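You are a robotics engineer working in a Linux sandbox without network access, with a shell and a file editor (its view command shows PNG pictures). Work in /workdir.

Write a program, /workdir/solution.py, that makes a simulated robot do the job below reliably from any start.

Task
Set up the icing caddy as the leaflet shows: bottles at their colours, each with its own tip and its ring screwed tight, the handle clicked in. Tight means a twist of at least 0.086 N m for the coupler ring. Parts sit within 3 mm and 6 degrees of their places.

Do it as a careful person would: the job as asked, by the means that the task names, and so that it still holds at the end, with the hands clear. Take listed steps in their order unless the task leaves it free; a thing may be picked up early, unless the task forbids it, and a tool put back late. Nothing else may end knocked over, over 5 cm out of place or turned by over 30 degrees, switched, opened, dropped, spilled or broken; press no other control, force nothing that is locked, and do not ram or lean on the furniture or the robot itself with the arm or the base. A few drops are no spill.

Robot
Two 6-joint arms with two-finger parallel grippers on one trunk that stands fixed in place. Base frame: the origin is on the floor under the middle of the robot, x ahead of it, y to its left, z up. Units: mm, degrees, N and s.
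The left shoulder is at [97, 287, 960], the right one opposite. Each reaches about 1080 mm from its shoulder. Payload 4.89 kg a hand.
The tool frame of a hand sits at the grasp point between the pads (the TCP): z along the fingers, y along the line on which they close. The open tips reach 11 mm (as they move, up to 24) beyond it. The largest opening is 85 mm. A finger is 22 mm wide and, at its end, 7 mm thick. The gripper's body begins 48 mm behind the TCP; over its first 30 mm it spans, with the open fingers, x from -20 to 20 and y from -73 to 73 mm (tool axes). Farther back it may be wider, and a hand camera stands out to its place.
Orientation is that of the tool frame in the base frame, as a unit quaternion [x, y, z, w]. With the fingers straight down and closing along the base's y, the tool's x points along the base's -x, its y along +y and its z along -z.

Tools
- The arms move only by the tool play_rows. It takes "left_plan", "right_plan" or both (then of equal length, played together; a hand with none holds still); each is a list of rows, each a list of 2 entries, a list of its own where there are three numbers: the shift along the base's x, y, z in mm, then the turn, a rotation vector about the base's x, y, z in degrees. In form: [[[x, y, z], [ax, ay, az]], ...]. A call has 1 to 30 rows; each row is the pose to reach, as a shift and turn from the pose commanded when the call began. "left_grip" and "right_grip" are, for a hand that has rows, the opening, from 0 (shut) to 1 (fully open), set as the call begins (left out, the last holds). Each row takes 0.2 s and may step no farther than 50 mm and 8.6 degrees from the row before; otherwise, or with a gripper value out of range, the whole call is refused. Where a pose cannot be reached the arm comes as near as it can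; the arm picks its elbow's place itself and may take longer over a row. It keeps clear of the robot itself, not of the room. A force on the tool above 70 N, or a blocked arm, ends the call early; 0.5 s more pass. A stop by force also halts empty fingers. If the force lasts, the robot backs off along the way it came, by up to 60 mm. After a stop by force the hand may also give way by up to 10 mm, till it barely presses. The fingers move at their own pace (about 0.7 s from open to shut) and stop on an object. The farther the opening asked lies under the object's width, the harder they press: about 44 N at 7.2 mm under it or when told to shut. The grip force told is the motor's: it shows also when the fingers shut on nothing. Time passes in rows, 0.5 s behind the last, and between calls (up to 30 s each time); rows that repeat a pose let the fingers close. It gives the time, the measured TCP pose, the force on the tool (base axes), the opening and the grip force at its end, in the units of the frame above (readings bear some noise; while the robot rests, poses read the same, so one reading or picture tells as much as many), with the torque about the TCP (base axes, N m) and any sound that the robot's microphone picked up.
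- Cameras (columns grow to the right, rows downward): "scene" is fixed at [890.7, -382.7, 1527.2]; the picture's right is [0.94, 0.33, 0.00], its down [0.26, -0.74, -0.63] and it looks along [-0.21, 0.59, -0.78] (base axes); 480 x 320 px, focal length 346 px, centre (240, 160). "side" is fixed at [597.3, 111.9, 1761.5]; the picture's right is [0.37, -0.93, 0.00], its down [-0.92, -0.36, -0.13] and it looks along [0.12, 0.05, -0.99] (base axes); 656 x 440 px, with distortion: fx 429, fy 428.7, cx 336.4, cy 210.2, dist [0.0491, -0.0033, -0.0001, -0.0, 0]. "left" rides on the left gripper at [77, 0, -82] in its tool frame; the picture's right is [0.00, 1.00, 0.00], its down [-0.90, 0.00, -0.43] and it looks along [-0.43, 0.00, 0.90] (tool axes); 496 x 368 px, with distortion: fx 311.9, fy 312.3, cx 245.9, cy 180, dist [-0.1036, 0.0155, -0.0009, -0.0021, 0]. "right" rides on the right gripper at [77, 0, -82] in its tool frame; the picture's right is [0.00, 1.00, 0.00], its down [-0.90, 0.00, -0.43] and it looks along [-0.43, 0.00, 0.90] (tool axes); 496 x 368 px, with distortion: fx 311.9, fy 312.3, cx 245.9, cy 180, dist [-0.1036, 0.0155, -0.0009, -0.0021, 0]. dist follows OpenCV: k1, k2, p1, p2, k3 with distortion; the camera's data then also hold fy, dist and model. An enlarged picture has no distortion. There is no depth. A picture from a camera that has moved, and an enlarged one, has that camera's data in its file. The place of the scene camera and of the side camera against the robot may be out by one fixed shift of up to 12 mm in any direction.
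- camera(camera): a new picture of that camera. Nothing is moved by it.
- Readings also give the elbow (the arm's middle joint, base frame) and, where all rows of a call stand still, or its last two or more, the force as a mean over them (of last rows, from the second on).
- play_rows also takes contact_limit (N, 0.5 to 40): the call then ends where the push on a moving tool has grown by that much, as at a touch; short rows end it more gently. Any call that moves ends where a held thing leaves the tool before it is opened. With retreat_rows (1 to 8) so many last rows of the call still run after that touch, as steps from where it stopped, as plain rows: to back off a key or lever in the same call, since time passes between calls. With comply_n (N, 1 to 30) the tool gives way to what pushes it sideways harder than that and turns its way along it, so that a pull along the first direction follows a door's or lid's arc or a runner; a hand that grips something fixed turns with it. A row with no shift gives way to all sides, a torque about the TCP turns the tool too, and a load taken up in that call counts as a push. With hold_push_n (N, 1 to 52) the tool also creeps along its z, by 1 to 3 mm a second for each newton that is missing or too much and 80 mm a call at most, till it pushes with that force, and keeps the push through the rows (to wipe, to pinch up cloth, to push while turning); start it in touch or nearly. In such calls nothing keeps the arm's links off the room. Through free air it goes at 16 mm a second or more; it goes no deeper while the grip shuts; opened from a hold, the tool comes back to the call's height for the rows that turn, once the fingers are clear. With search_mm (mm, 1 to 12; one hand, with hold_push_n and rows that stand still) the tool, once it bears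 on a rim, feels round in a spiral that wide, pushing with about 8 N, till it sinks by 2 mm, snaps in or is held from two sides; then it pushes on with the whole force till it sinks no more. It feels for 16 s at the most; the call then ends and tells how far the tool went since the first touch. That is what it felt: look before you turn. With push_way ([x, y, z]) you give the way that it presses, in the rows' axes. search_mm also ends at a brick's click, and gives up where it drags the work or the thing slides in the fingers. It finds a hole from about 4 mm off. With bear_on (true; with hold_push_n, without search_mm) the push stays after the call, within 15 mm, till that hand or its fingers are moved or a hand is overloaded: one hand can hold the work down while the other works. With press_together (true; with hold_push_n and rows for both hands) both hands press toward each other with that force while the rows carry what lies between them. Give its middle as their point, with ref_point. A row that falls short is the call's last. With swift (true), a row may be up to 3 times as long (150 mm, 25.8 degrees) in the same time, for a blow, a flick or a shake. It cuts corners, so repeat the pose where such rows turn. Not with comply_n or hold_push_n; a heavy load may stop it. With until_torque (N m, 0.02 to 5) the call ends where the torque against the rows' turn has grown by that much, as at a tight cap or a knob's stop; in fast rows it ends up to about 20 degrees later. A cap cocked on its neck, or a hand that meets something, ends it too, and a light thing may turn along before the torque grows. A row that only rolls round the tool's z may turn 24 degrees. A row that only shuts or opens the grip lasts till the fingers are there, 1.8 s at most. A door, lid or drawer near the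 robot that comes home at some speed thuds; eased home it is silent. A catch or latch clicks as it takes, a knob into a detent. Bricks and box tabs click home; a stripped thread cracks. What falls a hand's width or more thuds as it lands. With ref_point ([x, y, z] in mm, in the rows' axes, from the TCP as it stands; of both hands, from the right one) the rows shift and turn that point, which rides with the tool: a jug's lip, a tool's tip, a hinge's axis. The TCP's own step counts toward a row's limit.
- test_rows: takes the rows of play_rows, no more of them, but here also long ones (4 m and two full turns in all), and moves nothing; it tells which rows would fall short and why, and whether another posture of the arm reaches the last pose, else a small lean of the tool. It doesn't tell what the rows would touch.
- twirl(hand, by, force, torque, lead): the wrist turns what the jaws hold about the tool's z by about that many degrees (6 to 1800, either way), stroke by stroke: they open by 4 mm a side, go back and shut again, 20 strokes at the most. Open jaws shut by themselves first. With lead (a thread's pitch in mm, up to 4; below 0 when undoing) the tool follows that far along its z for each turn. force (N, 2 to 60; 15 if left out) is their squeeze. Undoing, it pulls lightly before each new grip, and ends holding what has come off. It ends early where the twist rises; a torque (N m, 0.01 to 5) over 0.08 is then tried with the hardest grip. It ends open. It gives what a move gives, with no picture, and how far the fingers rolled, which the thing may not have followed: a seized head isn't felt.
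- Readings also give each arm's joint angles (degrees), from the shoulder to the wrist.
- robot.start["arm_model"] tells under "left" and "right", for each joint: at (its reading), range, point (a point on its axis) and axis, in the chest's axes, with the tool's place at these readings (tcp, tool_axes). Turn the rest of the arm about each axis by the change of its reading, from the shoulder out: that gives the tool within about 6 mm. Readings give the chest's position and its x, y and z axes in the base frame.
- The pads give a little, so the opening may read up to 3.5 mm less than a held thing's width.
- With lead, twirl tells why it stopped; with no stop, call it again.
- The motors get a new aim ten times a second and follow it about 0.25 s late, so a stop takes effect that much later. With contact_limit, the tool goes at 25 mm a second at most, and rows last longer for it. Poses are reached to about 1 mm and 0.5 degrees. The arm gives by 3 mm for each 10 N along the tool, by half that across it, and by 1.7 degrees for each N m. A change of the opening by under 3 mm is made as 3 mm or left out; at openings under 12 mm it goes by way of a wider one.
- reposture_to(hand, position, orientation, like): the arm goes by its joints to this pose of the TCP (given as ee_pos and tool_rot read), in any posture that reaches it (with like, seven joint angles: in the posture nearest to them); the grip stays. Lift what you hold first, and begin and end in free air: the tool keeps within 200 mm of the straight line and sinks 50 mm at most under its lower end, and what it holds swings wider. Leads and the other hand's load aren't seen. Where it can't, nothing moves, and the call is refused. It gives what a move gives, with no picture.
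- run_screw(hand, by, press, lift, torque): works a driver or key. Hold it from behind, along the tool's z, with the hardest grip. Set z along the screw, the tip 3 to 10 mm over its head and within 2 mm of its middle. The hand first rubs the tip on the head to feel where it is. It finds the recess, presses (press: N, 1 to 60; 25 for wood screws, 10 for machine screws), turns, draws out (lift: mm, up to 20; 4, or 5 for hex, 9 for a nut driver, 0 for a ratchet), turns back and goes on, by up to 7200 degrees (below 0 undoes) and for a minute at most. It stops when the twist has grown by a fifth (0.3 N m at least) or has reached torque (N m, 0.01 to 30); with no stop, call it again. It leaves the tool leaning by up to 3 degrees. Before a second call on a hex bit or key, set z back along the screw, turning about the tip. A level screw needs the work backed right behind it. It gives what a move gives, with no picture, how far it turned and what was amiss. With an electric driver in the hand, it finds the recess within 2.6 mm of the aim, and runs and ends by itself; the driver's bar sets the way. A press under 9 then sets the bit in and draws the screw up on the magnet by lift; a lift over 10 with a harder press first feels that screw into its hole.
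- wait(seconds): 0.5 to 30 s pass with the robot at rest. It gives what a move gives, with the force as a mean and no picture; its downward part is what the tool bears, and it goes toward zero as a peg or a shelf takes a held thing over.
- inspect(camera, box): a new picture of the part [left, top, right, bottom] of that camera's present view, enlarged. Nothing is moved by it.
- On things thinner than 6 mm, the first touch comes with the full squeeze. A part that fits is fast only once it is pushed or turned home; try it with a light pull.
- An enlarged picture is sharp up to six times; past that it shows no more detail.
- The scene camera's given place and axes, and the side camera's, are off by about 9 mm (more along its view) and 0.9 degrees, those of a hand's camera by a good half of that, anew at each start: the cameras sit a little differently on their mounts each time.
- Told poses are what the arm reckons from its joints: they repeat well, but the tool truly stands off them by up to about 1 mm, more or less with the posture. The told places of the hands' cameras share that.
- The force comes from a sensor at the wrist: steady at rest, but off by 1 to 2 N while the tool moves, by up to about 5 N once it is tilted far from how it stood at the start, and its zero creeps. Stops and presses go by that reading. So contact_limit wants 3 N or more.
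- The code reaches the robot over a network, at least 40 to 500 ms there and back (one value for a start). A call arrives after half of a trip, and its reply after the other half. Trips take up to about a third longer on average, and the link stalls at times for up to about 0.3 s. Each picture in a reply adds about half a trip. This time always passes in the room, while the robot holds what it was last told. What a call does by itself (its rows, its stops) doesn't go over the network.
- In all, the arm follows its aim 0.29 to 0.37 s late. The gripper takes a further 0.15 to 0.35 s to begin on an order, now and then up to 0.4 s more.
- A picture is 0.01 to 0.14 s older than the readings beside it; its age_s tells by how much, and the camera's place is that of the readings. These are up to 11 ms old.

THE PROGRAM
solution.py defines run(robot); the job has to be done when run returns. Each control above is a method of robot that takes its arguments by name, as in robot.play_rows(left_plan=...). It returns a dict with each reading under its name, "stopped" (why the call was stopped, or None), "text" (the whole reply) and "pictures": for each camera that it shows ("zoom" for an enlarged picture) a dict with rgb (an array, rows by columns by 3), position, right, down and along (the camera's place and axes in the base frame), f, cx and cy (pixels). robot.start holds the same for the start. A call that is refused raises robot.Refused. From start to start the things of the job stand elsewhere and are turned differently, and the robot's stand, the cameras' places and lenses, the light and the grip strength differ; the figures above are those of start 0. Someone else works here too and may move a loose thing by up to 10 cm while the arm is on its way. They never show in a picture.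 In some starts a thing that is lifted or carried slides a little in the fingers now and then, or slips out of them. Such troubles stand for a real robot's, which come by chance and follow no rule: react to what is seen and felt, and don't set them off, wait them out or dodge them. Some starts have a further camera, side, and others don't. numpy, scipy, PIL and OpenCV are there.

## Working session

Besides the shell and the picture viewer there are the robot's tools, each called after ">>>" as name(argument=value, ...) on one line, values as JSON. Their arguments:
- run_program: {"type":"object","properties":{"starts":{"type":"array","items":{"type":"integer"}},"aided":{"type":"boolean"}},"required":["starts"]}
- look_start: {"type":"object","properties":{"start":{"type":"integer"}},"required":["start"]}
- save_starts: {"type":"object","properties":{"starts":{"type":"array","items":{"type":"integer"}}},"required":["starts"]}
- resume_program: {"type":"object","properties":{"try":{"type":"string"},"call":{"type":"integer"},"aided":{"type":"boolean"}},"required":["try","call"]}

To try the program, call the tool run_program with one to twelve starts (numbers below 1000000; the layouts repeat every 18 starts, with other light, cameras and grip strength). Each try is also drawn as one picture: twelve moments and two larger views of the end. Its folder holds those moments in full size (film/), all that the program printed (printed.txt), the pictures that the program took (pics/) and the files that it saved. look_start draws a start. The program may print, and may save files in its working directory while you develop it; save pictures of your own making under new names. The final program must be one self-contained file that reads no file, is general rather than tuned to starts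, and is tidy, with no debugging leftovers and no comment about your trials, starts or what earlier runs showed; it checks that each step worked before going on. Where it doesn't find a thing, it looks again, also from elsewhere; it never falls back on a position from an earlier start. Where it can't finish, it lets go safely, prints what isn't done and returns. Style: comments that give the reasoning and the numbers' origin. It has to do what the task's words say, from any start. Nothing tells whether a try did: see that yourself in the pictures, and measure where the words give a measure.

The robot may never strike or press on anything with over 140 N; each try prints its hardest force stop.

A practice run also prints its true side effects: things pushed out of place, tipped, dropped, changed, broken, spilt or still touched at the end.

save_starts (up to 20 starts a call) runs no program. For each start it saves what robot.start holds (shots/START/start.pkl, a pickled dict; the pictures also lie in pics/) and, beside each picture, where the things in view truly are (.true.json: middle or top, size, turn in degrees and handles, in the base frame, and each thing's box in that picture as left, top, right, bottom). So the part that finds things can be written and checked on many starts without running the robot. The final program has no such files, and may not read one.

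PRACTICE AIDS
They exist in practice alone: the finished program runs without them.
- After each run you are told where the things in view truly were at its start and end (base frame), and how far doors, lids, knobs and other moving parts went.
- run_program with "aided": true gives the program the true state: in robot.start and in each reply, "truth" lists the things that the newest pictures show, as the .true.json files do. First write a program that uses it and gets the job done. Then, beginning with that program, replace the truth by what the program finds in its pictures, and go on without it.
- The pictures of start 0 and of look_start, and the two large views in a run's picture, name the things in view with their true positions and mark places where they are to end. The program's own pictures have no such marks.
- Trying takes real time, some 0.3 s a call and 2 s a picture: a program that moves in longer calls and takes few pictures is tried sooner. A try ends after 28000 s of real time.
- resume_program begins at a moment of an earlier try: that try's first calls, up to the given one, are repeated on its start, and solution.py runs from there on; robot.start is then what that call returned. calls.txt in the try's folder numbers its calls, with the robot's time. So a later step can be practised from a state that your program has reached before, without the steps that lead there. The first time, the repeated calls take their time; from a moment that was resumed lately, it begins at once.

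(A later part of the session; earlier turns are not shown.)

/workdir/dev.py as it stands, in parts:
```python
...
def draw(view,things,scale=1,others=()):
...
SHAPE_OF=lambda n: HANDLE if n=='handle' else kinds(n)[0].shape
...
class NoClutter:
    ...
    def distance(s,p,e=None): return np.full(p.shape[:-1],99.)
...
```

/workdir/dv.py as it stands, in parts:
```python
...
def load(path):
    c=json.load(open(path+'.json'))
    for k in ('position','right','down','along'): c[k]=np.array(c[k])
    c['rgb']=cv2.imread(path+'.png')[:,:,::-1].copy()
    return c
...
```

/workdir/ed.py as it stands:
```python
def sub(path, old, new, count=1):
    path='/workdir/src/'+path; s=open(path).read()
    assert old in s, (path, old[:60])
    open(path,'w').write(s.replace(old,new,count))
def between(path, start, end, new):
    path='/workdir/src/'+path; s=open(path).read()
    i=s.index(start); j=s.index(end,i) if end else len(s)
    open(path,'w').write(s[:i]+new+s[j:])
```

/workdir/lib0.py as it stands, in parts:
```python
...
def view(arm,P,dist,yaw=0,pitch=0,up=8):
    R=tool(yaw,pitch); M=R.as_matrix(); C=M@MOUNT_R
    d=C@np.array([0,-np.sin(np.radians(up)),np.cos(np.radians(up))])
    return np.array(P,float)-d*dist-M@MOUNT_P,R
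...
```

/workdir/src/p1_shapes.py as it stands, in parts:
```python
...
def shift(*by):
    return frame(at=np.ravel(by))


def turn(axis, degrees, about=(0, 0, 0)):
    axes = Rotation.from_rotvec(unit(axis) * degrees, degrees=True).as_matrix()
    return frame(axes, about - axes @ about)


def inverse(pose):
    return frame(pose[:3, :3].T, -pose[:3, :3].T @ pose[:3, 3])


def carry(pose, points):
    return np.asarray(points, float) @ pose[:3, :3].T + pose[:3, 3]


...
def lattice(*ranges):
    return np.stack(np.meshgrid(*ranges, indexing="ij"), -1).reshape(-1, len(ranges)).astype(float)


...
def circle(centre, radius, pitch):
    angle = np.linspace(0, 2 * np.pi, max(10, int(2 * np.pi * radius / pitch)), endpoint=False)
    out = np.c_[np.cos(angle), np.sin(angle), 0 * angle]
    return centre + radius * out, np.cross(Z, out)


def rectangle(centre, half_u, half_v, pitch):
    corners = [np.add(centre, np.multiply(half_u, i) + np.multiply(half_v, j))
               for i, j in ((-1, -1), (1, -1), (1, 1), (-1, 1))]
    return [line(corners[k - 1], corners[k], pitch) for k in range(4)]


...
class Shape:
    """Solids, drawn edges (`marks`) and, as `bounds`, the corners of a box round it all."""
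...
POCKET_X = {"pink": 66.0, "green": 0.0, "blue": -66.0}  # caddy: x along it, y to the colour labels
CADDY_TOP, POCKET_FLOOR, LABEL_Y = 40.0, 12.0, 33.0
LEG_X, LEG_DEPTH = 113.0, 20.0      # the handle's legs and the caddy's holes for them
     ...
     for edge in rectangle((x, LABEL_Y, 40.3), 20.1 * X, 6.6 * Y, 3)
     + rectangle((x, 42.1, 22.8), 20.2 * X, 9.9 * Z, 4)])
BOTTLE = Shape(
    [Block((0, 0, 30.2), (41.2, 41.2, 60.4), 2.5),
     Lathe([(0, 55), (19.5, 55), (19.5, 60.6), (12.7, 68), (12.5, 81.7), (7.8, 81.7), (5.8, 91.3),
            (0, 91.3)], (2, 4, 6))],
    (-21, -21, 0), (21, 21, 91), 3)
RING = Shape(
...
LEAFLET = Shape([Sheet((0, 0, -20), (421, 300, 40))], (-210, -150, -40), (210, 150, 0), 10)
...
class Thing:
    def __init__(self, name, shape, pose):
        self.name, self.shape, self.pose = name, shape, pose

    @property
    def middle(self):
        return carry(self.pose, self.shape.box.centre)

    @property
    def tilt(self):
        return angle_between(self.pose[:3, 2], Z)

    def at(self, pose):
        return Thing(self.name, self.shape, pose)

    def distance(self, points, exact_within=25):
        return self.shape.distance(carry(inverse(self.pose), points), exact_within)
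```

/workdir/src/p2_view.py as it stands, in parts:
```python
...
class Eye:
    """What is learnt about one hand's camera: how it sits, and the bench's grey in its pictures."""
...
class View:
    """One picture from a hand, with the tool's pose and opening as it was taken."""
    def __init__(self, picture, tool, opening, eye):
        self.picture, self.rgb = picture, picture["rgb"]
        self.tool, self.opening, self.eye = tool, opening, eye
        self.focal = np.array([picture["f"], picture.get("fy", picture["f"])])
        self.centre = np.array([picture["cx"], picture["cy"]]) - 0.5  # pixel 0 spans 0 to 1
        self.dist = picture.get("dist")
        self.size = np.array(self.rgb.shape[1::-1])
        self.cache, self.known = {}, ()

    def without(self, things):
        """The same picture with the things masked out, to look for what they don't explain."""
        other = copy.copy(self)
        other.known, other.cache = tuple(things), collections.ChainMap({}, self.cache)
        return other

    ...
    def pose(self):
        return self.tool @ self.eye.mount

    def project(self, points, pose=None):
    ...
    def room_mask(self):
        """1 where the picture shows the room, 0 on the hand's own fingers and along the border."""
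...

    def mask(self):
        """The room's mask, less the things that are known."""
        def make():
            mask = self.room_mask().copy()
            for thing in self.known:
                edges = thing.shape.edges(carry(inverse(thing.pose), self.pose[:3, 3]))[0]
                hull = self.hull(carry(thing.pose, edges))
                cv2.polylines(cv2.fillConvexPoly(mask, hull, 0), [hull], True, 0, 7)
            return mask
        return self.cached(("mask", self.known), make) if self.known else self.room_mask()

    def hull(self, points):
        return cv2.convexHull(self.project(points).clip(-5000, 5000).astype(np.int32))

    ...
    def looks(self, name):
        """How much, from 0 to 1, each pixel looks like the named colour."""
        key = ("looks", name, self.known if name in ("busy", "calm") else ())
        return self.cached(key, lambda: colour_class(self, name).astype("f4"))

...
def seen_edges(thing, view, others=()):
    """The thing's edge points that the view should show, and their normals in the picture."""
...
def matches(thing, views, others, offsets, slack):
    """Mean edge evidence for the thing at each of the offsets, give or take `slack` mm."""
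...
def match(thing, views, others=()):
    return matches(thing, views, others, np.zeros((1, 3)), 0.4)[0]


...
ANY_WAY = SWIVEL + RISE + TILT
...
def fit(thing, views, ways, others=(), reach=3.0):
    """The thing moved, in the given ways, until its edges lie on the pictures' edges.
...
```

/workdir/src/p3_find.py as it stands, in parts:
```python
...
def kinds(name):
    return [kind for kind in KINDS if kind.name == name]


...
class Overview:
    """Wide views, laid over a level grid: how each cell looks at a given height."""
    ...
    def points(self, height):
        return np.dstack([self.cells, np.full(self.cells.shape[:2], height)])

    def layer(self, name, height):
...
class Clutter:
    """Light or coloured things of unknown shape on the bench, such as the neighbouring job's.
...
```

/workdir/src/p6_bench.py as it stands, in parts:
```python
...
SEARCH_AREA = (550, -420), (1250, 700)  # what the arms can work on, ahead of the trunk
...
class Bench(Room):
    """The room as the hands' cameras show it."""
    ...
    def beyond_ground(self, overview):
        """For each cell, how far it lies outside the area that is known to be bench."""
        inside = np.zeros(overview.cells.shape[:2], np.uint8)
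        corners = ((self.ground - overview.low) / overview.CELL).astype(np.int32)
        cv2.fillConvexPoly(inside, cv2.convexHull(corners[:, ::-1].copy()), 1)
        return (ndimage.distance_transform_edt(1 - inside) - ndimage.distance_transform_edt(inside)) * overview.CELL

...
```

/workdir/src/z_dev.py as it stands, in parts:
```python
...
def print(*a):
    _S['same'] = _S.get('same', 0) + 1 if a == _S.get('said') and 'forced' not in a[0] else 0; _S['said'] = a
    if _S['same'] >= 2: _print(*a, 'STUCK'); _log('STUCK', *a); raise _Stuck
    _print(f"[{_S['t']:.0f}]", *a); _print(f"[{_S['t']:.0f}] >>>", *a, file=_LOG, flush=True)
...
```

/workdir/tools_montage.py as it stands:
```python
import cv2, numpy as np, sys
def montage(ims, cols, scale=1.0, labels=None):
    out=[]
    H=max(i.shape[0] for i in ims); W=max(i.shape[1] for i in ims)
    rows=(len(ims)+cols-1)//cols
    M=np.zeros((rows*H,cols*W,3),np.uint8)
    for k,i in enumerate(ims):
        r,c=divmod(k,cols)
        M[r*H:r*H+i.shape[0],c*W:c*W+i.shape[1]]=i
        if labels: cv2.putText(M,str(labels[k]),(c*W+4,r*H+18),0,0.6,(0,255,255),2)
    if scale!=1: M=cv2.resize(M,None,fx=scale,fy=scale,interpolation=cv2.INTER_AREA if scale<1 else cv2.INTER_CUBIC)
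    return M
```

```bash
cd /workdir && cat src/z_dev.py src/y_collect.txt dev.py ed.py dm.py
```

```text
# ======================================= DEV ONLY =======================================
import time as _time, pickle as _pickle
np.set_printoptions(precision=1, suppress=True, linewidth=200)
_S = dict(n=0, t=0.0, views=[], truth=None, calls=0)
def _pose(p):
    return f"{p[:3,3]} tilt {angle_between(p[:3,2],Z):.1f} hd {heading(p[:3,0]):.1f}"
_print = print
class _Stuck(Exception): pass
_LOG = open('log.txt', 'w')
def print(*a):
    _S['same'] = _S.get('same', 0) + 1 if a == _S.get('said') and 'forced' not in a[0] else 0; _S['said'] = a
    if _S['same'] >= 2: _print(*a, 'STUCK'); _log('STUCK', *a); raise _Stuck
    _print(f"[{_S['t']:.0f}]", *a); _print(f"[{_S['t']:.0f}] >>>", *a, file=_LOG, flush=True)
def _log(*a): _print(f"[{_S['t']:.0f}]", *a, file=_LOG, flush=True)
def _draw(view, things, others, tag):
    if view.eye.grey is None: return
    im = np.clip(view.rgb / view.eye.grey * 95, 0, 255).astype(np.uint8)[:, :, ::-1].copy()
    for t in things:
        p, n = seen_edges(t, view, [o for o in others if o.name != t.name])
        for u in view.project(p): cv2.circle(im, tuple((u * 8).astype(int)), 6, (0, 0, 255), -1, cv2.LINE_AA, 3)
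    _S['n'] += 1
    cv2.putText(im, f"{_S['n']} t{_S['t']:.0f} {tag}", (3, 14), 0, 0.5, (0, 255, 255), 1)
    cv2.imwrite(f"d{_S['n']:03d}.jpg", im)
def _wrap(owner, name, before=None, after=None):
    old = owner[name] if isinstance(owner, dict) else getattr(owner, name)
    def new(*a, **k):
        if before: before(*a, **k)
        r = old(*a, **k)
        if after: after(r, *a, **k)
        return r
    if isinstance(owner, dict): owner[name] = new
    else: setattr(owner, name, new)
def _read(r, arm, reply):
    _S['t'] = reply['time_s']
    extra = [l[:150] for l in reply['text'].split('\n') if l and not l.startswith(('time_s', 'left_', 'right_', 'chest', 'left joints allow', 'right joints allow', 'stopped in row', 'stops so far'))]
    st = reply['stopped']
    if (st or extra) and reply['time_s'] > 0:
        _log('   ', arm.side[0], arm.pose[:3, 3], 'F', arm.force, 'Tz', arm.torque[2], 'w', arm.opening, 'g', arm.squeeze, '|', 'touch' if st and 'as much as was asked' in st else (st or '')[:110], extra or '')
_wrap(Arm, 'read', after=_read)
def _pic(v, arm, *a, **k):
    _S['last'] = v
    if len(_S['views']) < 400: _S['views'].append(dict(t=_S['t'], side=arm.side, pic={k: x for k, x in v.picture.items()}, tool=v.tool, opening=v.opening, load=None if arm.load is None else (arm.load.name, arm.load.pose), truth=_S['truth'], things={n: t.pose for n, t in _S['job'].bench.things.items()}))
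_wrap(Arm, 'picture', after=_pic)
_wrap(Job, '__init__', after=lambda r, job, robot: _S.update(job=job))
def _surveyed(r, b):
    _log('survey', b.surveys, 'level', round(b.level, 1), 'wall', round(b.wall), 'mount', (b.left.eye.mount - NOMINAL_MOUNT)[:3, 3], 'cpu', round(_time.process_time()))
    _log('     ', '; '.join(f"{n} {t.middle.round()}" + (f" tilt {t.tilt:.0f}" if t.tilt > 5 and n != 'leaflet' else '') for n, t in b.things.items() if n not in b.fitted))
_wrap(Bench, 'survey', after=_surveyed)
_wrap(globals(), 'find', after=lambda r, kind, *a, **k: _S.setdefault('finds', []).append(f"{kind.name}:" + '/'.join(f'{s:.2f}' for s, _ in r[:3])))
_wrap(Bench, 'find_parts', after=lambda r, *a: _log('     ', ' '.join(_S.pop('finds', []))))
def _agree(r, kind, thing, views, others, skip=()):
    if skip and views:
        _log('  close', kind.name, thing.middle, 'tilt', round(thing.tilt), f'edges {match(thing, views, others):.2f} colour {r:.2f}')
        for v in views[:1 if 'ring' in kind.name else 2]: _draw(v, [thing], others, 'close ' + kind.name)
_wrap(globals(), 'colour_agreement', after=_agree)
_old_refit = Bench.refit
def _refit(b, arm, name, *a, **k):
    old = b.things[name]
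    try:
        return _old_refit(b, arm, name, *a, **k)
    finally:
        new = b.things.get(name, old); o = b.hiding(arm, name)
        _log('  refit', name, 'd', new.middle - old.middle, 'turn', rotation_vector(new.pose @ inverse(old.pose)), f"m {match(new, [_S['last']], o):.2f}", f"#{_S['n']+1}")
        _draw(_S['last'], [new], o, 'refit ' + name)
Bench.refit = _refit
def _truth_of(thing):
    if not _S['truth']: return None
    key = {'handle': 'caddy handle', 'caddy': 'icing caddy'}.get(thing.name) or ('ring' if 'ring' in thing.name else thing.name.replace(' ', ' icing '))
    c = [t for t in _S['truth'] if key in t['name']]
    return min(c, key=lambda t: np.linalg.norm(t['centre'] - thing.middle)) if c else None
_old_ml = Job.measure_load
def _ml(job, arm):
    expected = arm.load
    _old_ml(job, arm)
    r, new = arm.load, arm.held; t = _truth_of(new)
    tr = '' if t is None else f"TRUE d {carry(inverse(arm.pose), t['centre']) - r.middle} tilt {t['tilt']} (believed {new.tilt:.0f})"
    _log('  in hand', r.name, 'd', r.middle - expected.middle, 'turn', rotation_vector(r.pose @ inverse(expected.pose)), f"m {match(expected.at(arm.pose @ expected.pose), [_S['last']]):.2f}->{match(new, [_S['last']]):.2f}", 'w', arm.opening, 'g', arm.squeeze, f"#{_S['n']+1}", tr)
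    _draw(_S['last'], [new], [], 'load ' + r.name)
Job.measure_load = _ml
_wrap(Bench, 'check_fitted', before=lambda b, name, views: _S.setdefault('finds', []).append(f"<{name} {match(b.things[name], views, b.others(name)):.2f}>"), after=lambda r, b, name, views: name in b.fitted or _log('UNFITTED', name))
class _Robot:
    def __init__(s, r): s.r = r; s.start = r.start; s.Refused = r.Refused
    def __getattr__(s, n):
        def call(**k):
            o = getattr(s.r, n)(**k)
            if o.get('truth') and o.get('pictures'): _S['truth'] = o['truth']
            return o
        return call
_wrap(Job, 'take', before=lambda job, t: _log('TAKE', t.thing.name, t.arm.side, f'cost {t.cost:.1f} open {t.grasp.opening} lean {angle_between(t.tool[:3,2],-Z):.0f} yaw {wrap(heading(t.tool[:3,0])-180):.0f} -> lean {angle_between((t.goal@t.grasp.pose)[:3,2],-Z):.0f} yaw {wrap(heading((t.goal@t.grasp.pose)[:3,0])-180):.0f}', t.goal[:3, 3]))
_wrap(Job, 'lower', after=lambda r, job, arm, *a: _log(f'  lowered {r:.1f}'))
_wrap(Job, 'screw', before=lambda job, name: _log('SCREW', name))
_DROP = {}#DROP
def _drop(r, job, t):
    name, arm = t.thing.name, t.arm
    rng = _S.setdefault('rng', np.random.default_rng(int(job.left.lens['rgb'].sum()) % 99991))
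    if name in _S.setdefault('dropped', set()) or rng.random() >= _DROP.get(name.split()[-1], 0): return
    _S['dropped'].add(name)
    route = job.bench.route(arm, shift(0, 0, HOVER) @ t.goal @ inverse(arm.load.pose), arm.opening)
    way = np.cumsum([np.linalg.norm((b - a)[:3, 3]) for a, b in zip([arm.pose, *route], route)])
    k = min(int(np.searchsorted(way, rng.uniform(0, _DROP.get('way', 200)))), len(route) - 1)
    if k: arm.go(route[:k])
    arm.load = None
    _log('FORCED DROP', name, arm.pose[:3, 3])
    arm.play(route[k:k + 1], arm.opening + 12); arm.grip(arm.opening + 3)
    raise Setback('forced drop')
_wrap(Job, 'take', after=_drop)
if _DROP: MOST_SETBACKS, MOST_DETOURS = 24, 16
def _lost(r, b):
    for n in SEATS:
        if n not in b.things:
            _S['lost'] = _S.get('lost', 0) + 1
            key = 'caddy handle' if n == 'handle' else 'ring' if 'ring' in n else n.replace(' ', ' icing ')
            _log('LOST', n, [(t['centre'], t['tilt']) for t in _S['truth'] or [] if key in t['name']])
_wrap(Bench, 'survey', after=_lost)
_old_run = run
def run(robot):
    try:
        _old_run(_Robot(robot))
    except _Stuck:
        pass
    finally:
        j = _S['job']
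        _log('end cpu', round(_time.process_time()))
        for v in _S['views']: v['pic']['rgb'] = cv2.imencode('.png', v['pic']['rgb'])[1]
        _pickle.dump(dict(views=_S['views'], eyes={a.side: (a.eye.mount, a.eye.grey) for a in (j.left, j.right)}, level=j.bench.level), open('dev.pkl', 'wb'))

def run(robot):
    robot = _Robot(robot); job = Job(robot); b, arm = job.bench, job.left
    rng = np.random.default_rng(int(arm.lens['rgb'].sum()) % 99991); out = []
    b.survey(); strays = []
    pb = rng.choice([0, 0, 0.7])
    for step, p in zip(STEPS[:3], (pb, 0.7, 1)):
        for name in step:
            try:
                if name not in b.things: continue
                if rng.random() >= p:
                    if SEATS[name][0] in b.fitted | {'caddy'}: job.bring([name])
                    continue
                t = b.plans(arm, b.things[name], [shift(b.free_spots(1)[0])])
                if not t: continue
                job.take(t[0])
                on = rng.choice(['caddy', 'caddy', 'rack'] if 'bottle' not in name else ['caddy', 'caddy', 'rest'])
                half = b.things[on].shape.box.half
                spot = carry(b.things[on].pose, (rng.uniform(-1, 1) * half[0] * 0.85, rng.uniform(-1, 1) * half[1] * 0.7 + (0 if on != 'rest' else 0), 0))
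                if on == 'rest': spot[1] -= 40
                goal = shift(spot[0], spot[1], b.level + (rng.uniform(135, 160) if on != 'rack' else rng.uniform(60, 130))) @ t[0].goal @ shift(-t[0].goal[:3, 3] @ t[0].goal[:3, :3])
                b.travel(arm, goal @ inverse(arm.load.pose)); arm.load = None
                arm.grip(arm.opening + 14); arm.grip(arm.opening + 4)
                n0 = len(_S['views'])
                b.wide_views(arm, [shift(s[:3]) @ looking(*s[3:]) for s in STATIONS] + [aimed_at(b.things['caddy'].middle, yaw, 0, 370) for yaw in (-75, 75)])
                key = 'ring' if 'ring' in name else name.replace(' ', ' icing ')
                T = [x for v in _S['views'][n0:] for x in v['truth'] if key in x['name'] and all(np.linalg.norm(x['centre'] - y.middle) > 12 for y in b.others() + strays)]
                if not T: _log('GONE', name); continue
                c = np.array(T[-1]['centre']); _log('SAMPLE', name, on, c, T[-1]['tilt'])
                sh = kinds(name)[0].shape
                b.things[name] = Thing(name, sh, shift(c + rng.uniform(-5, 5, 3)) @ shift(-sh.box.centre))
                b.close_views(arm, b.things[name], 3, margin=22)
                del b.things[name]
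                out.append(dict(name=name, truth=T[-1], views=[dict(v, pic=dict(v['pic'], rgb=cv2.imencode('.png', v['pic']['rgb'])[1])) for v in _S['views'][n0:]], strays=[(s.name, s.pose) for s in strays], fitted=set(b.fitted)))
                strays.append(Thing(name, sh, shift(c) @ shift(-sh.box.centre)))
            except Setback as e:
                _log('setback', e); job.let_go(arm)
    _pickle.dump(dict(samples=out, eye=(arm.eye.mount, arm.eye.grey), level=b.level, ground=b.ground, wall=b.wall), open('samples.pkl', 'wb'))
    _print(len(out), 'samples')
import glob,pickle,sys,time
exec(''.join(open(f).read() for f in sorted(glob.glob('/workdir/src/p*.py'))))
from tools_montage import montage
np.set_printoptions(precision=2,suppress=True,linewidth=220)
def mkview(d,eye):
    c=d['cam']; Rc=np.c_[c['right'],c['down'],c['along']]; u,_,vt=np.linalg.svd(Rc)
    tool=frame(u@vt@NOMINAL_MOUNT[:3,:3].T,d['p'])
    v=View(c,tool,d['w'],eye); v.tag=d['tag']; return v
def loadset(s):
    D,T=pickle.load(open(f'/workdir/data/{s}.pkl','rb')); eye=Eye()
    V=[mkview(d,eye) for d in D]
    eye.grey=np.median(np.vstack([v.rgb[20:200,60:-60].reshape(-1,3) for v in V if v.tag=='survey']),0)
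    return V,T,eye
def draw(view,things,scale=1,others=()):
    im=np.clip(view.rgb/view.eye.grey*95,0,255).astype(np.uint8)[:,:,::-1]
    im=cv2.resize(im,None,fx=scale,fy=scale,interpolation=cv2.INTER_CUBIC).copy()
    for t in things:
        p,n=seen_edges(t,view,[o for o in list(things)+list(others) if o is not t])
        for u in view.project(p): cv2.circle(im,tuple(((u+.5)*scale*8-4).astype(int)),6,(0,0,255),-1,cv2.LINE_AA,3)
    m=cv2.resize(view.mask(),None,fx=scale,fy=scale,interpolation=cv2.INTER_NEAREST).astype(np.uint8)
    cv2.drawContours(im,cv2.findContours(m,cv2.RETR_LIST,cv2.CHAIN_APPROX_NONE)[0],-1,(0,255,0),1)
    return im
def calibrated(s):
    import os
    V,T,eye=loadset(s); S=[v for v in V if v.tag=='survey']; A=[v for v in V if v.tag in('survey','calib','calibz')]
    calibrate_on_fingers(S); c=np.array(T['icing caddy']['centre'])
    cad=calibrate_on_thing(Thing('caddy',CADDY,shift(c-[0,0,20])@turn(Z,90)),A,S)
    return V,T,eye,cad
def truth_thing(name,t,off=np.zeros(3)):
    c=np.array(t['centre'])+off; R=turn(Z,t['yaw'])
    if 'tip' in name: sh=TIPS[name.split()[0]]
    elif 'ring' in name: sh=RING
    elif 'icing bottle' in name: sh=BOTTLE
    elif name=='nozzle stand': sh=RACK
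    elif name=='handle rest': sh=REST; R=turn(Z,t['yaw']+90)
    elif name=='caddy handle': sh=HANDLE
    elif name=='icing caddy': sh=CADDY; R=turn(Z,t['yaw']+180)
    else: return None
    if sh in (RING,BOTTLE,HANDLE): c=c+[0,0,.5]
    return Thing(name,sh,shift(c)@R@shift(-sh.box.centre))
def quick(s):
    V,T,eye=loadset(s); m,cp=pickle.load(open('/workdir/data/mounts.pkl','rb'))[s]; eye.mount=m; eye.calibrated=True
    off=cp[:3,3]+[0,0,20]-T['icing caddy']['centre']
    return V,T,eye,Thing('caddy',CADDY,cp),off
ALL=list(range(18,36))+[36,41,43]
TN={'caddy':'icing caddy','rack':'nozzle stand','rest':'handle rest','ring':'coupler ring','handle':'caddy handle'}
def truths(T,name):
    n=TN.get(name) or name.replace(' ',' icing ')
    return [t for k,t in T.items() if k.startswith(n)]
SHAPE_OF=lambda n: HANDLE if n=='handle' else kinds(n)[0].shape
class FakeRobot:
    def __init__(s,k=0): s.start=pickle.load(open(f'/workdir/shots/{k%18}/start.pkl','rb'))
class NoClutter:
    name='clutter'
    def distance(s,p,e=None): return np.full(p.shape[:-1],99.)
def loadrun(run):
    run=sorted(glob.glob(f'/workdir/runs/{run}*'))[-1]; d=pickle.load(open(run+'/dev.pkl','rb')); eyes={}
    for side,(m,g) in d['eyes'].items():
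        e=eyes[side]=Eye(); e.mount,e.grey,e.calibrated=m,g,True
    V=[]
    for v in d['views']:
        v['pic']['rgb']=cv2.imdecode(v['pic']['rgb'],1); w=View(v['pic'],v['tool'],v['opening'],eyes[v['side']])
        w.t=v['t']; w.side_ok=v['side']=='left'; w.things={n:Thing(n,SHAPE_OF(n),p) for n,p in v['things'].items()}; w.truth=v.get('truth')
        w.load=v['load'] and Thing(v['load'][0],SHAPE_OF(v['load'][0]),v['load'][1]); V.append(w)
    job=Job(FakeRobot(int(run.split('start')[1]))); job.left.eye,job.right.eye=eyes['left'],eyes['right']
    b=job.bench; b.level=d['level']; b.things=dict(V[-1].things); b.clutter=NoClutter()
    b.wall=b.things['rest'].middle[1]+95 if 'rest' in b.things else 600
    return V,job
def close_cases(pat='*'):
    for f in sorted(glob.glob(f'/workdir/data/close_{pat}.pkl')):
        L,eyes,level=pickle.load(open(f,'rb'))
        for t,name,vs in L:
            V=[]
            for v in vs:
                e=Eye(); e.mount,e.grey=eyes[v['side']]; e.calibrated=True
                pic=dict(v['pic'],rgb=cv2.imdecode(v['pic']['rgb'],1)); V.append(View(pic,v['tool'],v['opening'],e))
            things={n:Thing(n,SHAPE_OF(n),p) for n,p in vs[0]['things'].items()}; seed=things.pop(name)
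            key='ring' if 'ring' in name else name.replace(' ',' icing ')
            tr=[x for x in vs[-1]['truth'] if key in x['name'] and np.linalg.norm(x['centre']-seed.middle)<25]
            yield f.split('close_')[1][:-4]+f'@{t}',name,seed,V,things,level,(tr[0] if tr else None)
def prep(run,t=1e9):
    """the bench as it was believed at the end of the last survey before t, with clutter"""
    V,job=loadrun(run); b=job.bench
    W=[v for v in V if v.dist is not None and v.load is None and v.opening>80 and v.side_ok and v.t<=t][-9:]
    b.things=dict([v for v in V if v.t<=t][-1].things); b.wall=b.things['rest'].middle[1]+95
    first=[v for v in V if 'handle' in v.things][0].things
    b.ground=np.vstack([carry(x.pose,x.shape.bounds)[:,:2] for n,x in first.items() if n!='leaflet' and 'tip' not in n])
    ov=Overview(W,*SEARCH_AREA); b.clutter=Clutter(ov.without([x for x in b.others() if 'tip' not in x.name]),b.level)
    return V,job,b,W,ov
def sub(path, old, new, count=1):
    path='/workdir/src/'+path; s=open(path).read()
    assert old in s, (path, old[:60])
    open(path,'w').write(s.replace(old,new,count))
def between(path, start, end, new):
    path='/workdir/src/'+path; s=open(path).read()
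    i=s.index(start); j=s.index(end,i) if end else len(s)
    open(path,'w').write(s[:i]+new+s[j:])
# dm.py RUN n1 n2 ... : montage of annotated dev pictures -> v/a.png
import sys,glob
from tools_montage import *
run=sorted(glob.glob(f'runs/{sys.argv[1]}*'))[-1]
ns=[]
for a in sys.argv[2:]:
    ns+= list(range(int(a.split('-')[0]),int(a.split('-')[-1])+1))
ims=[cv2.resize(cv2.imread(f'{run}/d{n:03d}.jpg'),(496,368)) for n in ns if glob.glob(f'{run}/d{n:03d}.jpg')]
cv2.imwrite('v/a.png',montage(ims,3 if len(ims)>4 else 2))
```

```bash
cd /workdir && cat slips.py; for r in 018 019; do python slips.py $r | cut -c1-220; done | head -60; grep -h "SAMPLE\|GONE" runs/021_*/log.txt
```

```text
import sys,glob,re
for pat in sys.argv[1:]:
  for f in sorted(glob.glob(f'runs/{pat}*/log.txt')):
    take=None; out=[]
    for l in open(f):
        m=re.match(r'\[(\d+)\] TAKE (\w+ ?\w*) (left|right).*lean (\d+) yaw \S+ ->',l)
        if m: take=(int(m.group(1)),m.group(2),m.group(4)); tg=None
        m=re.match(r'\[(\d+)\]   refit (\w+ ?\w*) d',l)
        if m and take and m.group(2)==take[1] and tg is None: tg=int(m.group(1))
        if 'left the tool' in l or 'slipped' in l:
            t=int(re.match(r'\[(\d+)\]',l).group(1)); p=re.search(r'[lr] \[([^\]]*)\]',l)
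            if 'left the tool' in l and p: out.append(f"{take[1]} +{t-(tg or take[0])}s at {[round(float(x)) for x in p.group(1).split()]}")
    if out: print(f.split('/')[1],'; '.join(out))
018_start2 green ring +15s at [834, 280, 928]
019_start11 gold tip +20s at [885, 66, 929]; pink ring +18s at [715, 83, 828]; pink ring +16s at [726, -60, 833]
019_start13 silver tip +10s at [731, -34, 767]
019_start14 green ring +16s at [683, 90, 829]
019_start2 gold tip +15s at [726, 354, 825]; gold tip +16s at [797, 353, 865]
019_start3 pink ring +16s at [760, 84, 814]
[329] SAMPLE black tip caddy [763. 339. 748.] 102
[412] SAMPLE silver tip caddy [761. 176. 747.] 105
[531] SAMPLE blue ring caddy [881. 183. 836.] 32
[612] GONE pink ring
[677] SAMPLE green ring caddy [1016.  168.  748.] 180
[189] SAMPLE blue bottle caddy [825. 283. 825.] 0
[261] SAMPLE pink bottle caddy [712. 272. 761.] 90
[402] GONE silver tip
[462] SAMPLE gold tip caddy [826. 408. 797.] 0
[538] SAMPLE blue ring caddy [672. 131. 748.] 0
[611] SAMPLE pink ring caddy [682.  46. 748.] 0
[685] SAMPLE green ring caddy [656. 232. 748.] 0
[398] SAMPLE silver tip caddy [812. -20. 747.] 105
[487] GONE blue ring
[577] SAMPLE green ring caddy [896. 362. 757.] 90
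[359] SAMPLE silver tip caddy [1004.  111.  747.] 105
[439] SAMPLE gold tip rack [921. -65. 748.] 100
[512] SAMPLE blue ring rack [740. -33. 748.] 0
[592] SAMPLE pink ring rack [856.  23. 748.] 180
[670] SAMPLE green ring caddy [882. -21. 748.] 0
[268] SAMPLE green bottle caddy [705. 291. 761.] 90
[343] SAMPLE black tip rack [868.  53. 767.] 0
[420] SAMPLE silver tip rack [735. 175. 747.] 105
[495] SAMPLE gold tip caddy [830. 291. 769.] 180
[572] SAMPLE blue ring caddy [926. 550. 757.] 99
[642] SAMPLE pink ring caddy [-312.  505.    8.] 0
[259] SAMPLE pink bottle rest [693. 492. 785.] 50
[334] SAMPLE green bottle rest [893. 426. 761.] 90
[464] SAMPLE blue ring caddy [838. 313. 760.] 180
[545] GONE pink ring
[611] SAMPLE green ring caddy [859. 324. 788.] 0
```

```bash
cd /workdir && cat >> dev.py <<'EOF'
def stray_cases():
    for f in sorted(glob.glob('/workdir/runs/02[1-9]_*/samples.pkl')):
        d=pickle.load(open(f,'rb')); e=Eye(); (e.mount,e.grey),e.calibrated=d['eye'],True
        for k,s in enumerate(d['samples']):
            V=[View(dict(v['pic'],rgb=cv2.imdecode(v['pic']['rgb'],1)),v['tool'],v['opening'],e) for v in s['views']]
            things={n:Thing(n,SHAPE_OF(n),p) for n,p in s['views'][0]['things'].items()}
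            yield f.split('/')[3][4:]+f'#{k}',s,V,things,d
EOF
python - <<'EOF'
from dev import *
ims=[]
for tag,s,V,things,d in stray_cases():
    c=np.array(s['truth']['centre'])
    if c[2]>758 and len(V)>9:
        im=draw(V[9],[]); im=cv2.resize(im,(372,276)); cv2.putText(im,f"{tag} {s['name']} z{c[2]:.0f}",(3,14),0,0.45,(0,255,255),1); ims.append(im)
print(len(ims))
cv2.imwrite('v/a.png',montage(ims,4))
EOF
```

```text
11
```

View /workdir/v/a.png

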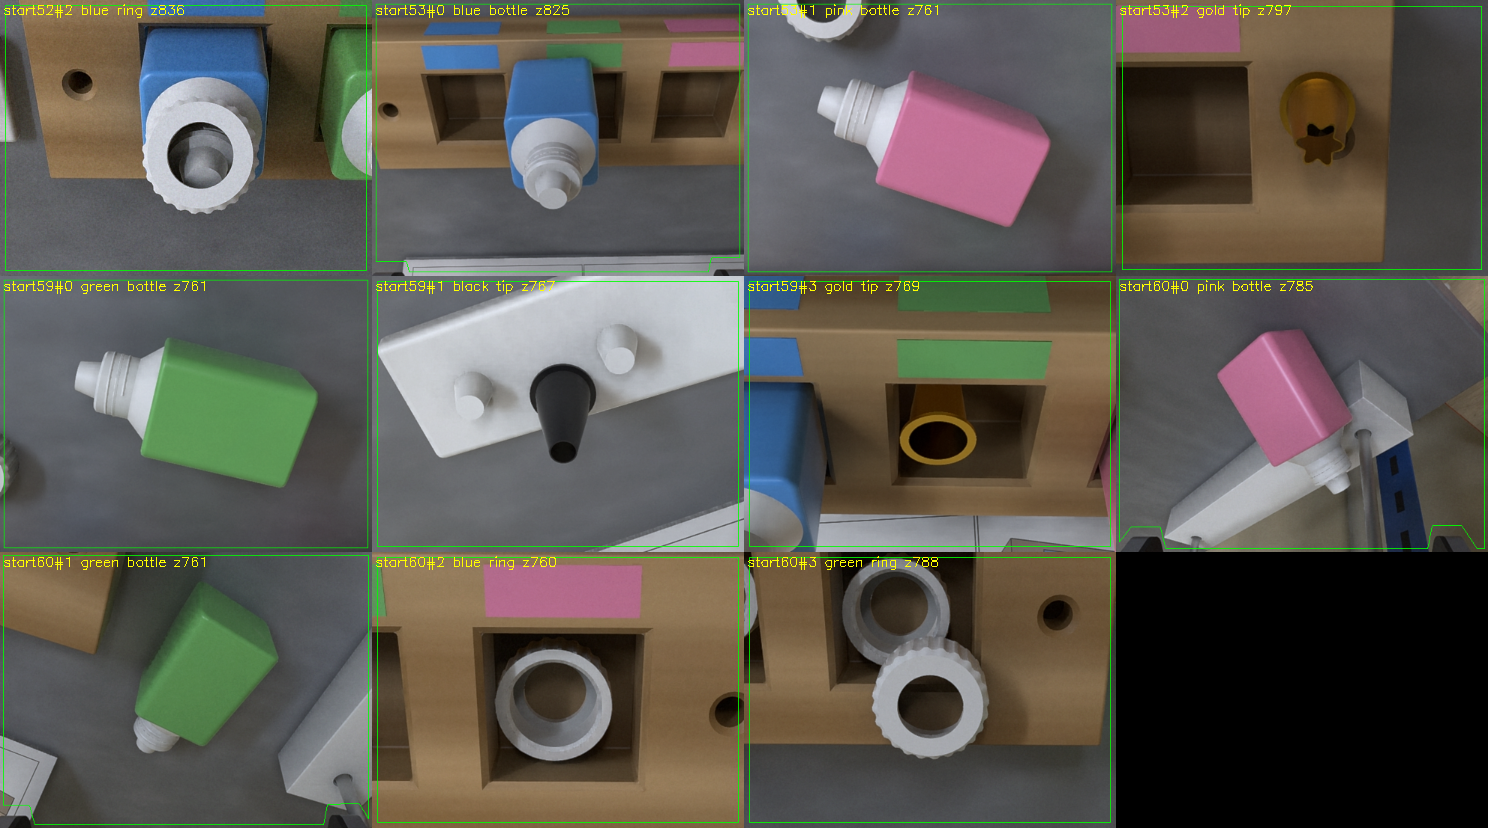

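```bash
cd /workdir && cp -r src src_ctx5 && python - <<'EOF'
from ed import *
sub('p1_shapes.py','''     + rectangle((x, 42.1, 22.8), 20.2 * X, 9.9 * Z, 4)])
''','''     + rectangle((x, 42.1, 22.8), 20.2 * X, 9.9 * Z, 4)])
CADDY_OPENINGS = Shape(  # too faint to fit the caddy by, but not to be taken for a part
    [], (-130, -42, 0), (130, 42, 40), 4,
    [edge for x in POCKET_X.values() for edge in rectangle((x, 0, CADDY_TOP), 23 * X, 23 * Y, 4)]
    + [circle((x, 0, CADDY_TOP), 5, 3) for x in (-LEG_X, LEG_X)])
''')
between('p2_view.py','    def without(self, things):','    @property\n    def pose','''    def without(self, things, edges_of=()):
        """The same picture with things, or only their edges, masked out, to see what else is there."""
        other, mask = copy.copy(self), self.room_mask().copy()
        for thing in things:
            edges = thing.shape.edges(carry(inverse(thing.pose), self.pose[:3, 3]))[0]
            hull = self.hull(carry(thing.pose, edges))
            cv2.polylines(cv2.fillConvexPoly(mask, hull, 0), [hull], True, 0, 7)
        for thing in edges_of:
            for pixel in self.project(seen_edges(thing, self, edges_of)[0]).round().astype(int):
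                cv2.circle(mask, pixel, 4, 0, -1)
        other.narrowed, other.cache = mask, collections.ChainMap({}, self.cache)
        return other

''')
sub('p2_view.py','self.cache, self.known = {}, ()','self.cache, self.narrowed = {}, None')
between('p2_view.py','    def mask(self):','    def hull(','''    def mask(self):
        return self.room_mask() if self.narrowed is None else self.narrowed

''')
sub('p2_view.py','''self.known if name in ("busy", "calm") else ())''','''name in ("busy", "calm") and self.narrowed is not None)''')
sub('p3_find.py','''    def without(self, things):
        other = copy.copy(self)
        other.views, other.layers = [view.without(things) for view in self.views], {}''','''    def without(self, things, edges_of=()):
        other = copy.copy(self)
        other.views, other.layers = [view.without(things, edges_of) for view in self.views], {}''')
EOF
cat > t_stray.py <<'EOF'
from dev import *
def seeds(name,W,things,level,ground,wall):
    kind=kinds(name)[0]; ov=Overview(W,*SEARCH_AREA)
    others=[t for n,t in things.items() if n!=name]
    hull=[t for t in others if t.shape in (LEAFLET,) or t.shape.box.half.max()<20]
    edge=[t for t in others if t not in hull]+[Thing('o',CADDY_OPENINGS,things['caddy'].pose)]
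    cl=Clutter(ov.without(others),level)
    o=ov.without(hull,edge)
    hs=np.arange(level+8,level+125,8.)
    size=kind.shape.box.half.min()*1.6
    tells=[name.split()[0]] if 'bottle' in name else ['white','busy'] if 'ring' in name else [name.split()[0],'busy']
    vol=1.0
    for t in tells:
        vol=vol*ndimage.uniform_filter(np.dstack([o.layer(t,h) for h in hs]),(round(size/4),round(size/4),max(1,round(size/8))),mode='nearest')
    P=np.stack([ov.points(h) for h in hs],2)
    b=Bench(None,None); b.ground=ground
    ok=((b.beyond_ground(ov)<200)&(cl.inside<-12)&(ov.cells[...,1]<wall))[...,None]
    d=np.min([t.distance(P,30) for t in others],0)
    support=np.minimum(d,P[...,2]-level)
    vol=vol*ok*(d>3)*(support<kind.shape.box.half.max()+6)
    pk=np.argwhere((vol==ndimage.maximum_filter(vol,(9,9,7)))&(vol>0.01))
    return sorted([(vol[tuple(p)],P[tuple(p)]) for p in pk],key=lambda e:-e[0])
if __name__=='__main__':
  for tag,s,V,things,d in stray_cases():
    c=np.array(s['truth']['centre']); t0=time.time()
    if c[2]<700: continue
    for k,(n,p) in enumerate(s['strays']): things['stray%d'%k]=Thing(n,SHAPE_OF(n),p)
    S=seeds(s['name'],V[:9],things,d['level'],d['ground'],d['wall'])
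    D=[np.linalg.norm(p-c) for _,p in S[:30]]; k=next((i for i,x in enumerate(D) if x<25),-1)
    print(tag,s['name'],c.round(),s['truth']['tilt'],'rank',k,'' if k<0 else f'score {S[k][0]:.2f} d {S[k][1]-c}','top',[round(float(x[0]),2) for x in S[:3]],f'{time.time()-t0:.0f}s')
EOF
python t_stray.py
```

```text
start52#0 black tip [763. 339. 748.] 102 rank 0 score 0.79 d [11.    9.    0.09] top [0.79, 0.66, 0.64] 2s
start52#1 silver tip [761. 176. 747.] 105 rank 0 score 0.72 d [ 1.   12.    1.09] top [0.72, 0.72, 0.71] 2s
start52#2 blue ring [881. 183. 836.] 32 rank 4 score 0.33 d [-11.   -15.     0.09] top [0.45, 0.45, 0.43] 2s
start52#3 green ring [1016.  168.  748.] 180 rank 0 score 0.60 d [-10.    -8.     0.09] top [0.6, 0.45, 0.44] 2s
start53#0 blue bottle [825. 283. 825.] 0 rank 1 score 0.60 d [-11.    -7.   -13.09] top [0.79, 0.6, 0.45] 2s
start53#1 pink bottle [712. 272. 761.] 90 rank -1  top [0.94, 0.46, 0.41] 2s
start53#2 gold tip [826. 408. 797.] 0 rank 0 score 0.75 d [-4.   -4.   -9.09] top [0.75, 0.42, 0.41] 2s
start53#3 blue ring [672. 131. 748.] 0 rank -1  top [0.61, 0.56, 0.48] 2s
start53#4 pink ring [682.  46. 748.] 0 rank -1  top [0.71, 0.61, 0.55] 2s
start53#5 green ring [656. 232. 748.] 0 rank -1  top [0.71, 0.63, 0.54] 2s
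start55#0 silver tip [812. -20. 747.] 105 rank 0 score 0.66 d [-6.    0.    1.05] top [0.66, 0.62, 0.62] 2s
start55#1 green ring [896. 362. 757.] 90 rank 0 score 0.55 d [14.   -2.   -8.95] top [0.55, 0.45, 0.42] 2s
start57#0 silver tip [1004.  111.  747.] 105 rank 5 score 0.59 d [ 6.   -7.    0.84] top [0.75, 0.73, 0.65] 2s
start57#1 gold tip [921. -65. 748.] 100 rank 1 score 0.86 d [ 5.    1.   -0.16] top [0.88, 0.86, 0.86] 2s
start57#2 blue ring [740. -33. 748.] 0 rank 1 score 0.71 d [-14.    -3.     7.84] top [0.75, 0.71, 0.38] 2s
start57#3 pink ring [856.  23. 748.] 180 rank 2 score 0.50 d [-14.    -7.     7.84] top [0.75, 0.51, 0.5] 2s
start57#4 green ring [882. -21. 748.] 0 rank -1  top [0.75, 0.37, 0.37] 2s
start59#0 green bottle [705. 291. 761.] 90 rank -1  top [0.94, 0.25, 0.25] 2s
start59#1 black tip [868.  53. 767.] 0 rank 0 score 0.47 d [ -2.     3.   -11.09] top [0.47, 0.47, 0.47] 2s
start59#2 silver tip [735. 175. 747.] 105 rank 15 score 0.36 d [19.   -7.    0.91] top [0.58, 0.52, 0.52] 2s
start59#3 gold tip [830. 291. 769.] 180 rank -1  top [0.61, 0.46, 0.44] 2s
start59#4 blue ring [926. 550. 757.] 99 rank 1 score 0.68 d [-4.   -2.   -9.09] top [0.7, 0.68, 0.37] 2s
start60#0 pink bottle [693. 492. 785.] 50 rank -1  top [0.89, 0.58, 0.43] 2s
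start60#1 green bottle [893. 426. 761.] 90 rank -1  top [0.89, 0.33, 0.19] 2s
start60#2 blue ring [838. 313. 760.] 180 rank -1  top [0.58, 0.36, 0.31] 2s
start60#3 green ring [859. 324. 788.] 0 rank 1 score 0.48 d [  7.   -12.     7.65] top [0.62, 0.48, 0.45] 2s
```

```bash
cd /workdir && cat > t_any.py <<'EOF'
from dev import *
def attitudes(shape,step=20):
    rolls=range(0,90,23) if shape is BOTTLE else (0,)
    return [turn(Z,yaw)@turn(Y,tilt)@turn(Z,roll)@shift(-shape.box.centre) for tilt in range(0,181,step)
            for yaw in np.linspace(0,360,int(360*np.sin(np.radians(tilt))/step)+1,endpoint=False) for roll in rolls]
def placed(thing,views,others,span,step):
    offsets=lattice(*[np.arange(-span,span+.1,step)]*3)
    s=matches(thing,views,others,offsets,slack=0.6*step)
    return s.max(),thing.at(shift(offsets[s.argmax()])@thing.pose)
def any_pose(name,seed,views,others,keep=12):
    kind=kinds(name)[0]; sh=kind.shape; step=6 if sh is BOTTLE else 4
    rough=sorted([placed(Thing(name,sh,shift(seed)@a),views,others,4*step,step) for a in attitudes(sh)],key=lambda e:-e[0])
    fits=[]
    for r,t in rough[:keep]:
        t=fit(placed(t,views,others,step,step/3)[1],views,ANY_WAY,others,reach=step)
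        t=fit(t,views,ANY_WAY,others,reach=2)
        fits.append((match(t,views,others),t,r))
    return fits
if __name__=='__main__':
  rng=np.random.default_rng(0); ims=[]
  for tag,s,V,things,d in stray_cases():
    c=np.array(s['truth']['centre']); t0=time.time()
    if c[2]<700 or len(V)<10 or (c[2]<758 and len(sys.argv)<2): continue
    others=[t for n,t in things.items() if n!=s['name']]
    F=any_pose(s['name'],c+rng.uniform(-12,12,3),V[9:],others)
    k=int(np.argmax([f[0] for f in F])); sc,t,r=F[k]
    print(tag,s['name'],'true tilt',s['truth']['tilt'],f'got {t.tilt:.0f} d',(t.middle-c).round(1),f'score {sc:.2f} rough {r:.2f} rank {k} next',sorted([round(float(f[0]),2) for f in F])[::-1][1:4],f'{time.time()-t0:.0f}s',flush=True)
EOF
python t_any.py
```

```text
start52#2 blue ring true tilt 32 got 33 d [ 0.7  0.1 -0. ] score 0.57 rough 0.43 rank 2 next [0.57, 0.56, 0.28] 4s
start53#0 blue bottle true tilt 0 got 0 d [-0.5  0.6 -0.1] score 0.57 rough 0.28 rank 3 next [0.56, 0.56, 0.48] 18s
start53#1 pink bottle true tilt 90 got 90 d [-0.5  0.8 -0.1] score 0.56 rough 0.31 rank 7 next [0.56, 0.41, 0.31] 19s
start53#2 gold tip true tilt 0 got 0 d [ 0.4 -0.1 -0. ] score 0.47 rough 0.33 rank 1 next [0.45, 0.33, 0.32] 4s
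start59#0 green bottle true tilt 90 got 90 d [ 0.1  1.5 -0.2] score 0.57 rough 0.34 rank 3 next [0.57, 0.57, 0.57] 17s
start59#1 black tip true tilt 0 got 0 d [-0.3  0.  -0. ] score 0.70 rough 0.35 rank 5 next [0.7, 0.69, 0.41] 4s
start59#3 gold tip true tilt 180 got 39 d [-25.8 -19.1 -33.2] score 0.15 rough 0.00 rank 10 next [0.12, 0.0, 0.0] 2s
start60#0 pink bottle true tilt 50 got 49 d [-0.6  0.2  0.1] score 0.61 rough 0.43 rank 2 next [0.61, 0.61, 0.61] 21s
start60#1 green bottle true tilt 90 got 89 d [-0.9 -0.3 -0.4] score 0.50 rough 0.27 rank 9 next [0.5, 0.5, 0.5] 17s
start60#2 blue ring true tilt 180 got 140 d [ 3.5  0.5 -8.4] score 0.00 rough 0.52 rank 0 next [0.0, 0.0, 0.0] 2s
start60#3 green ring true tilt 0 got 0 d [0.2 0.  0.2] score 0.59 rough 0.60 rank 1 next [0.59, 0.59, 0.59] 3s
```

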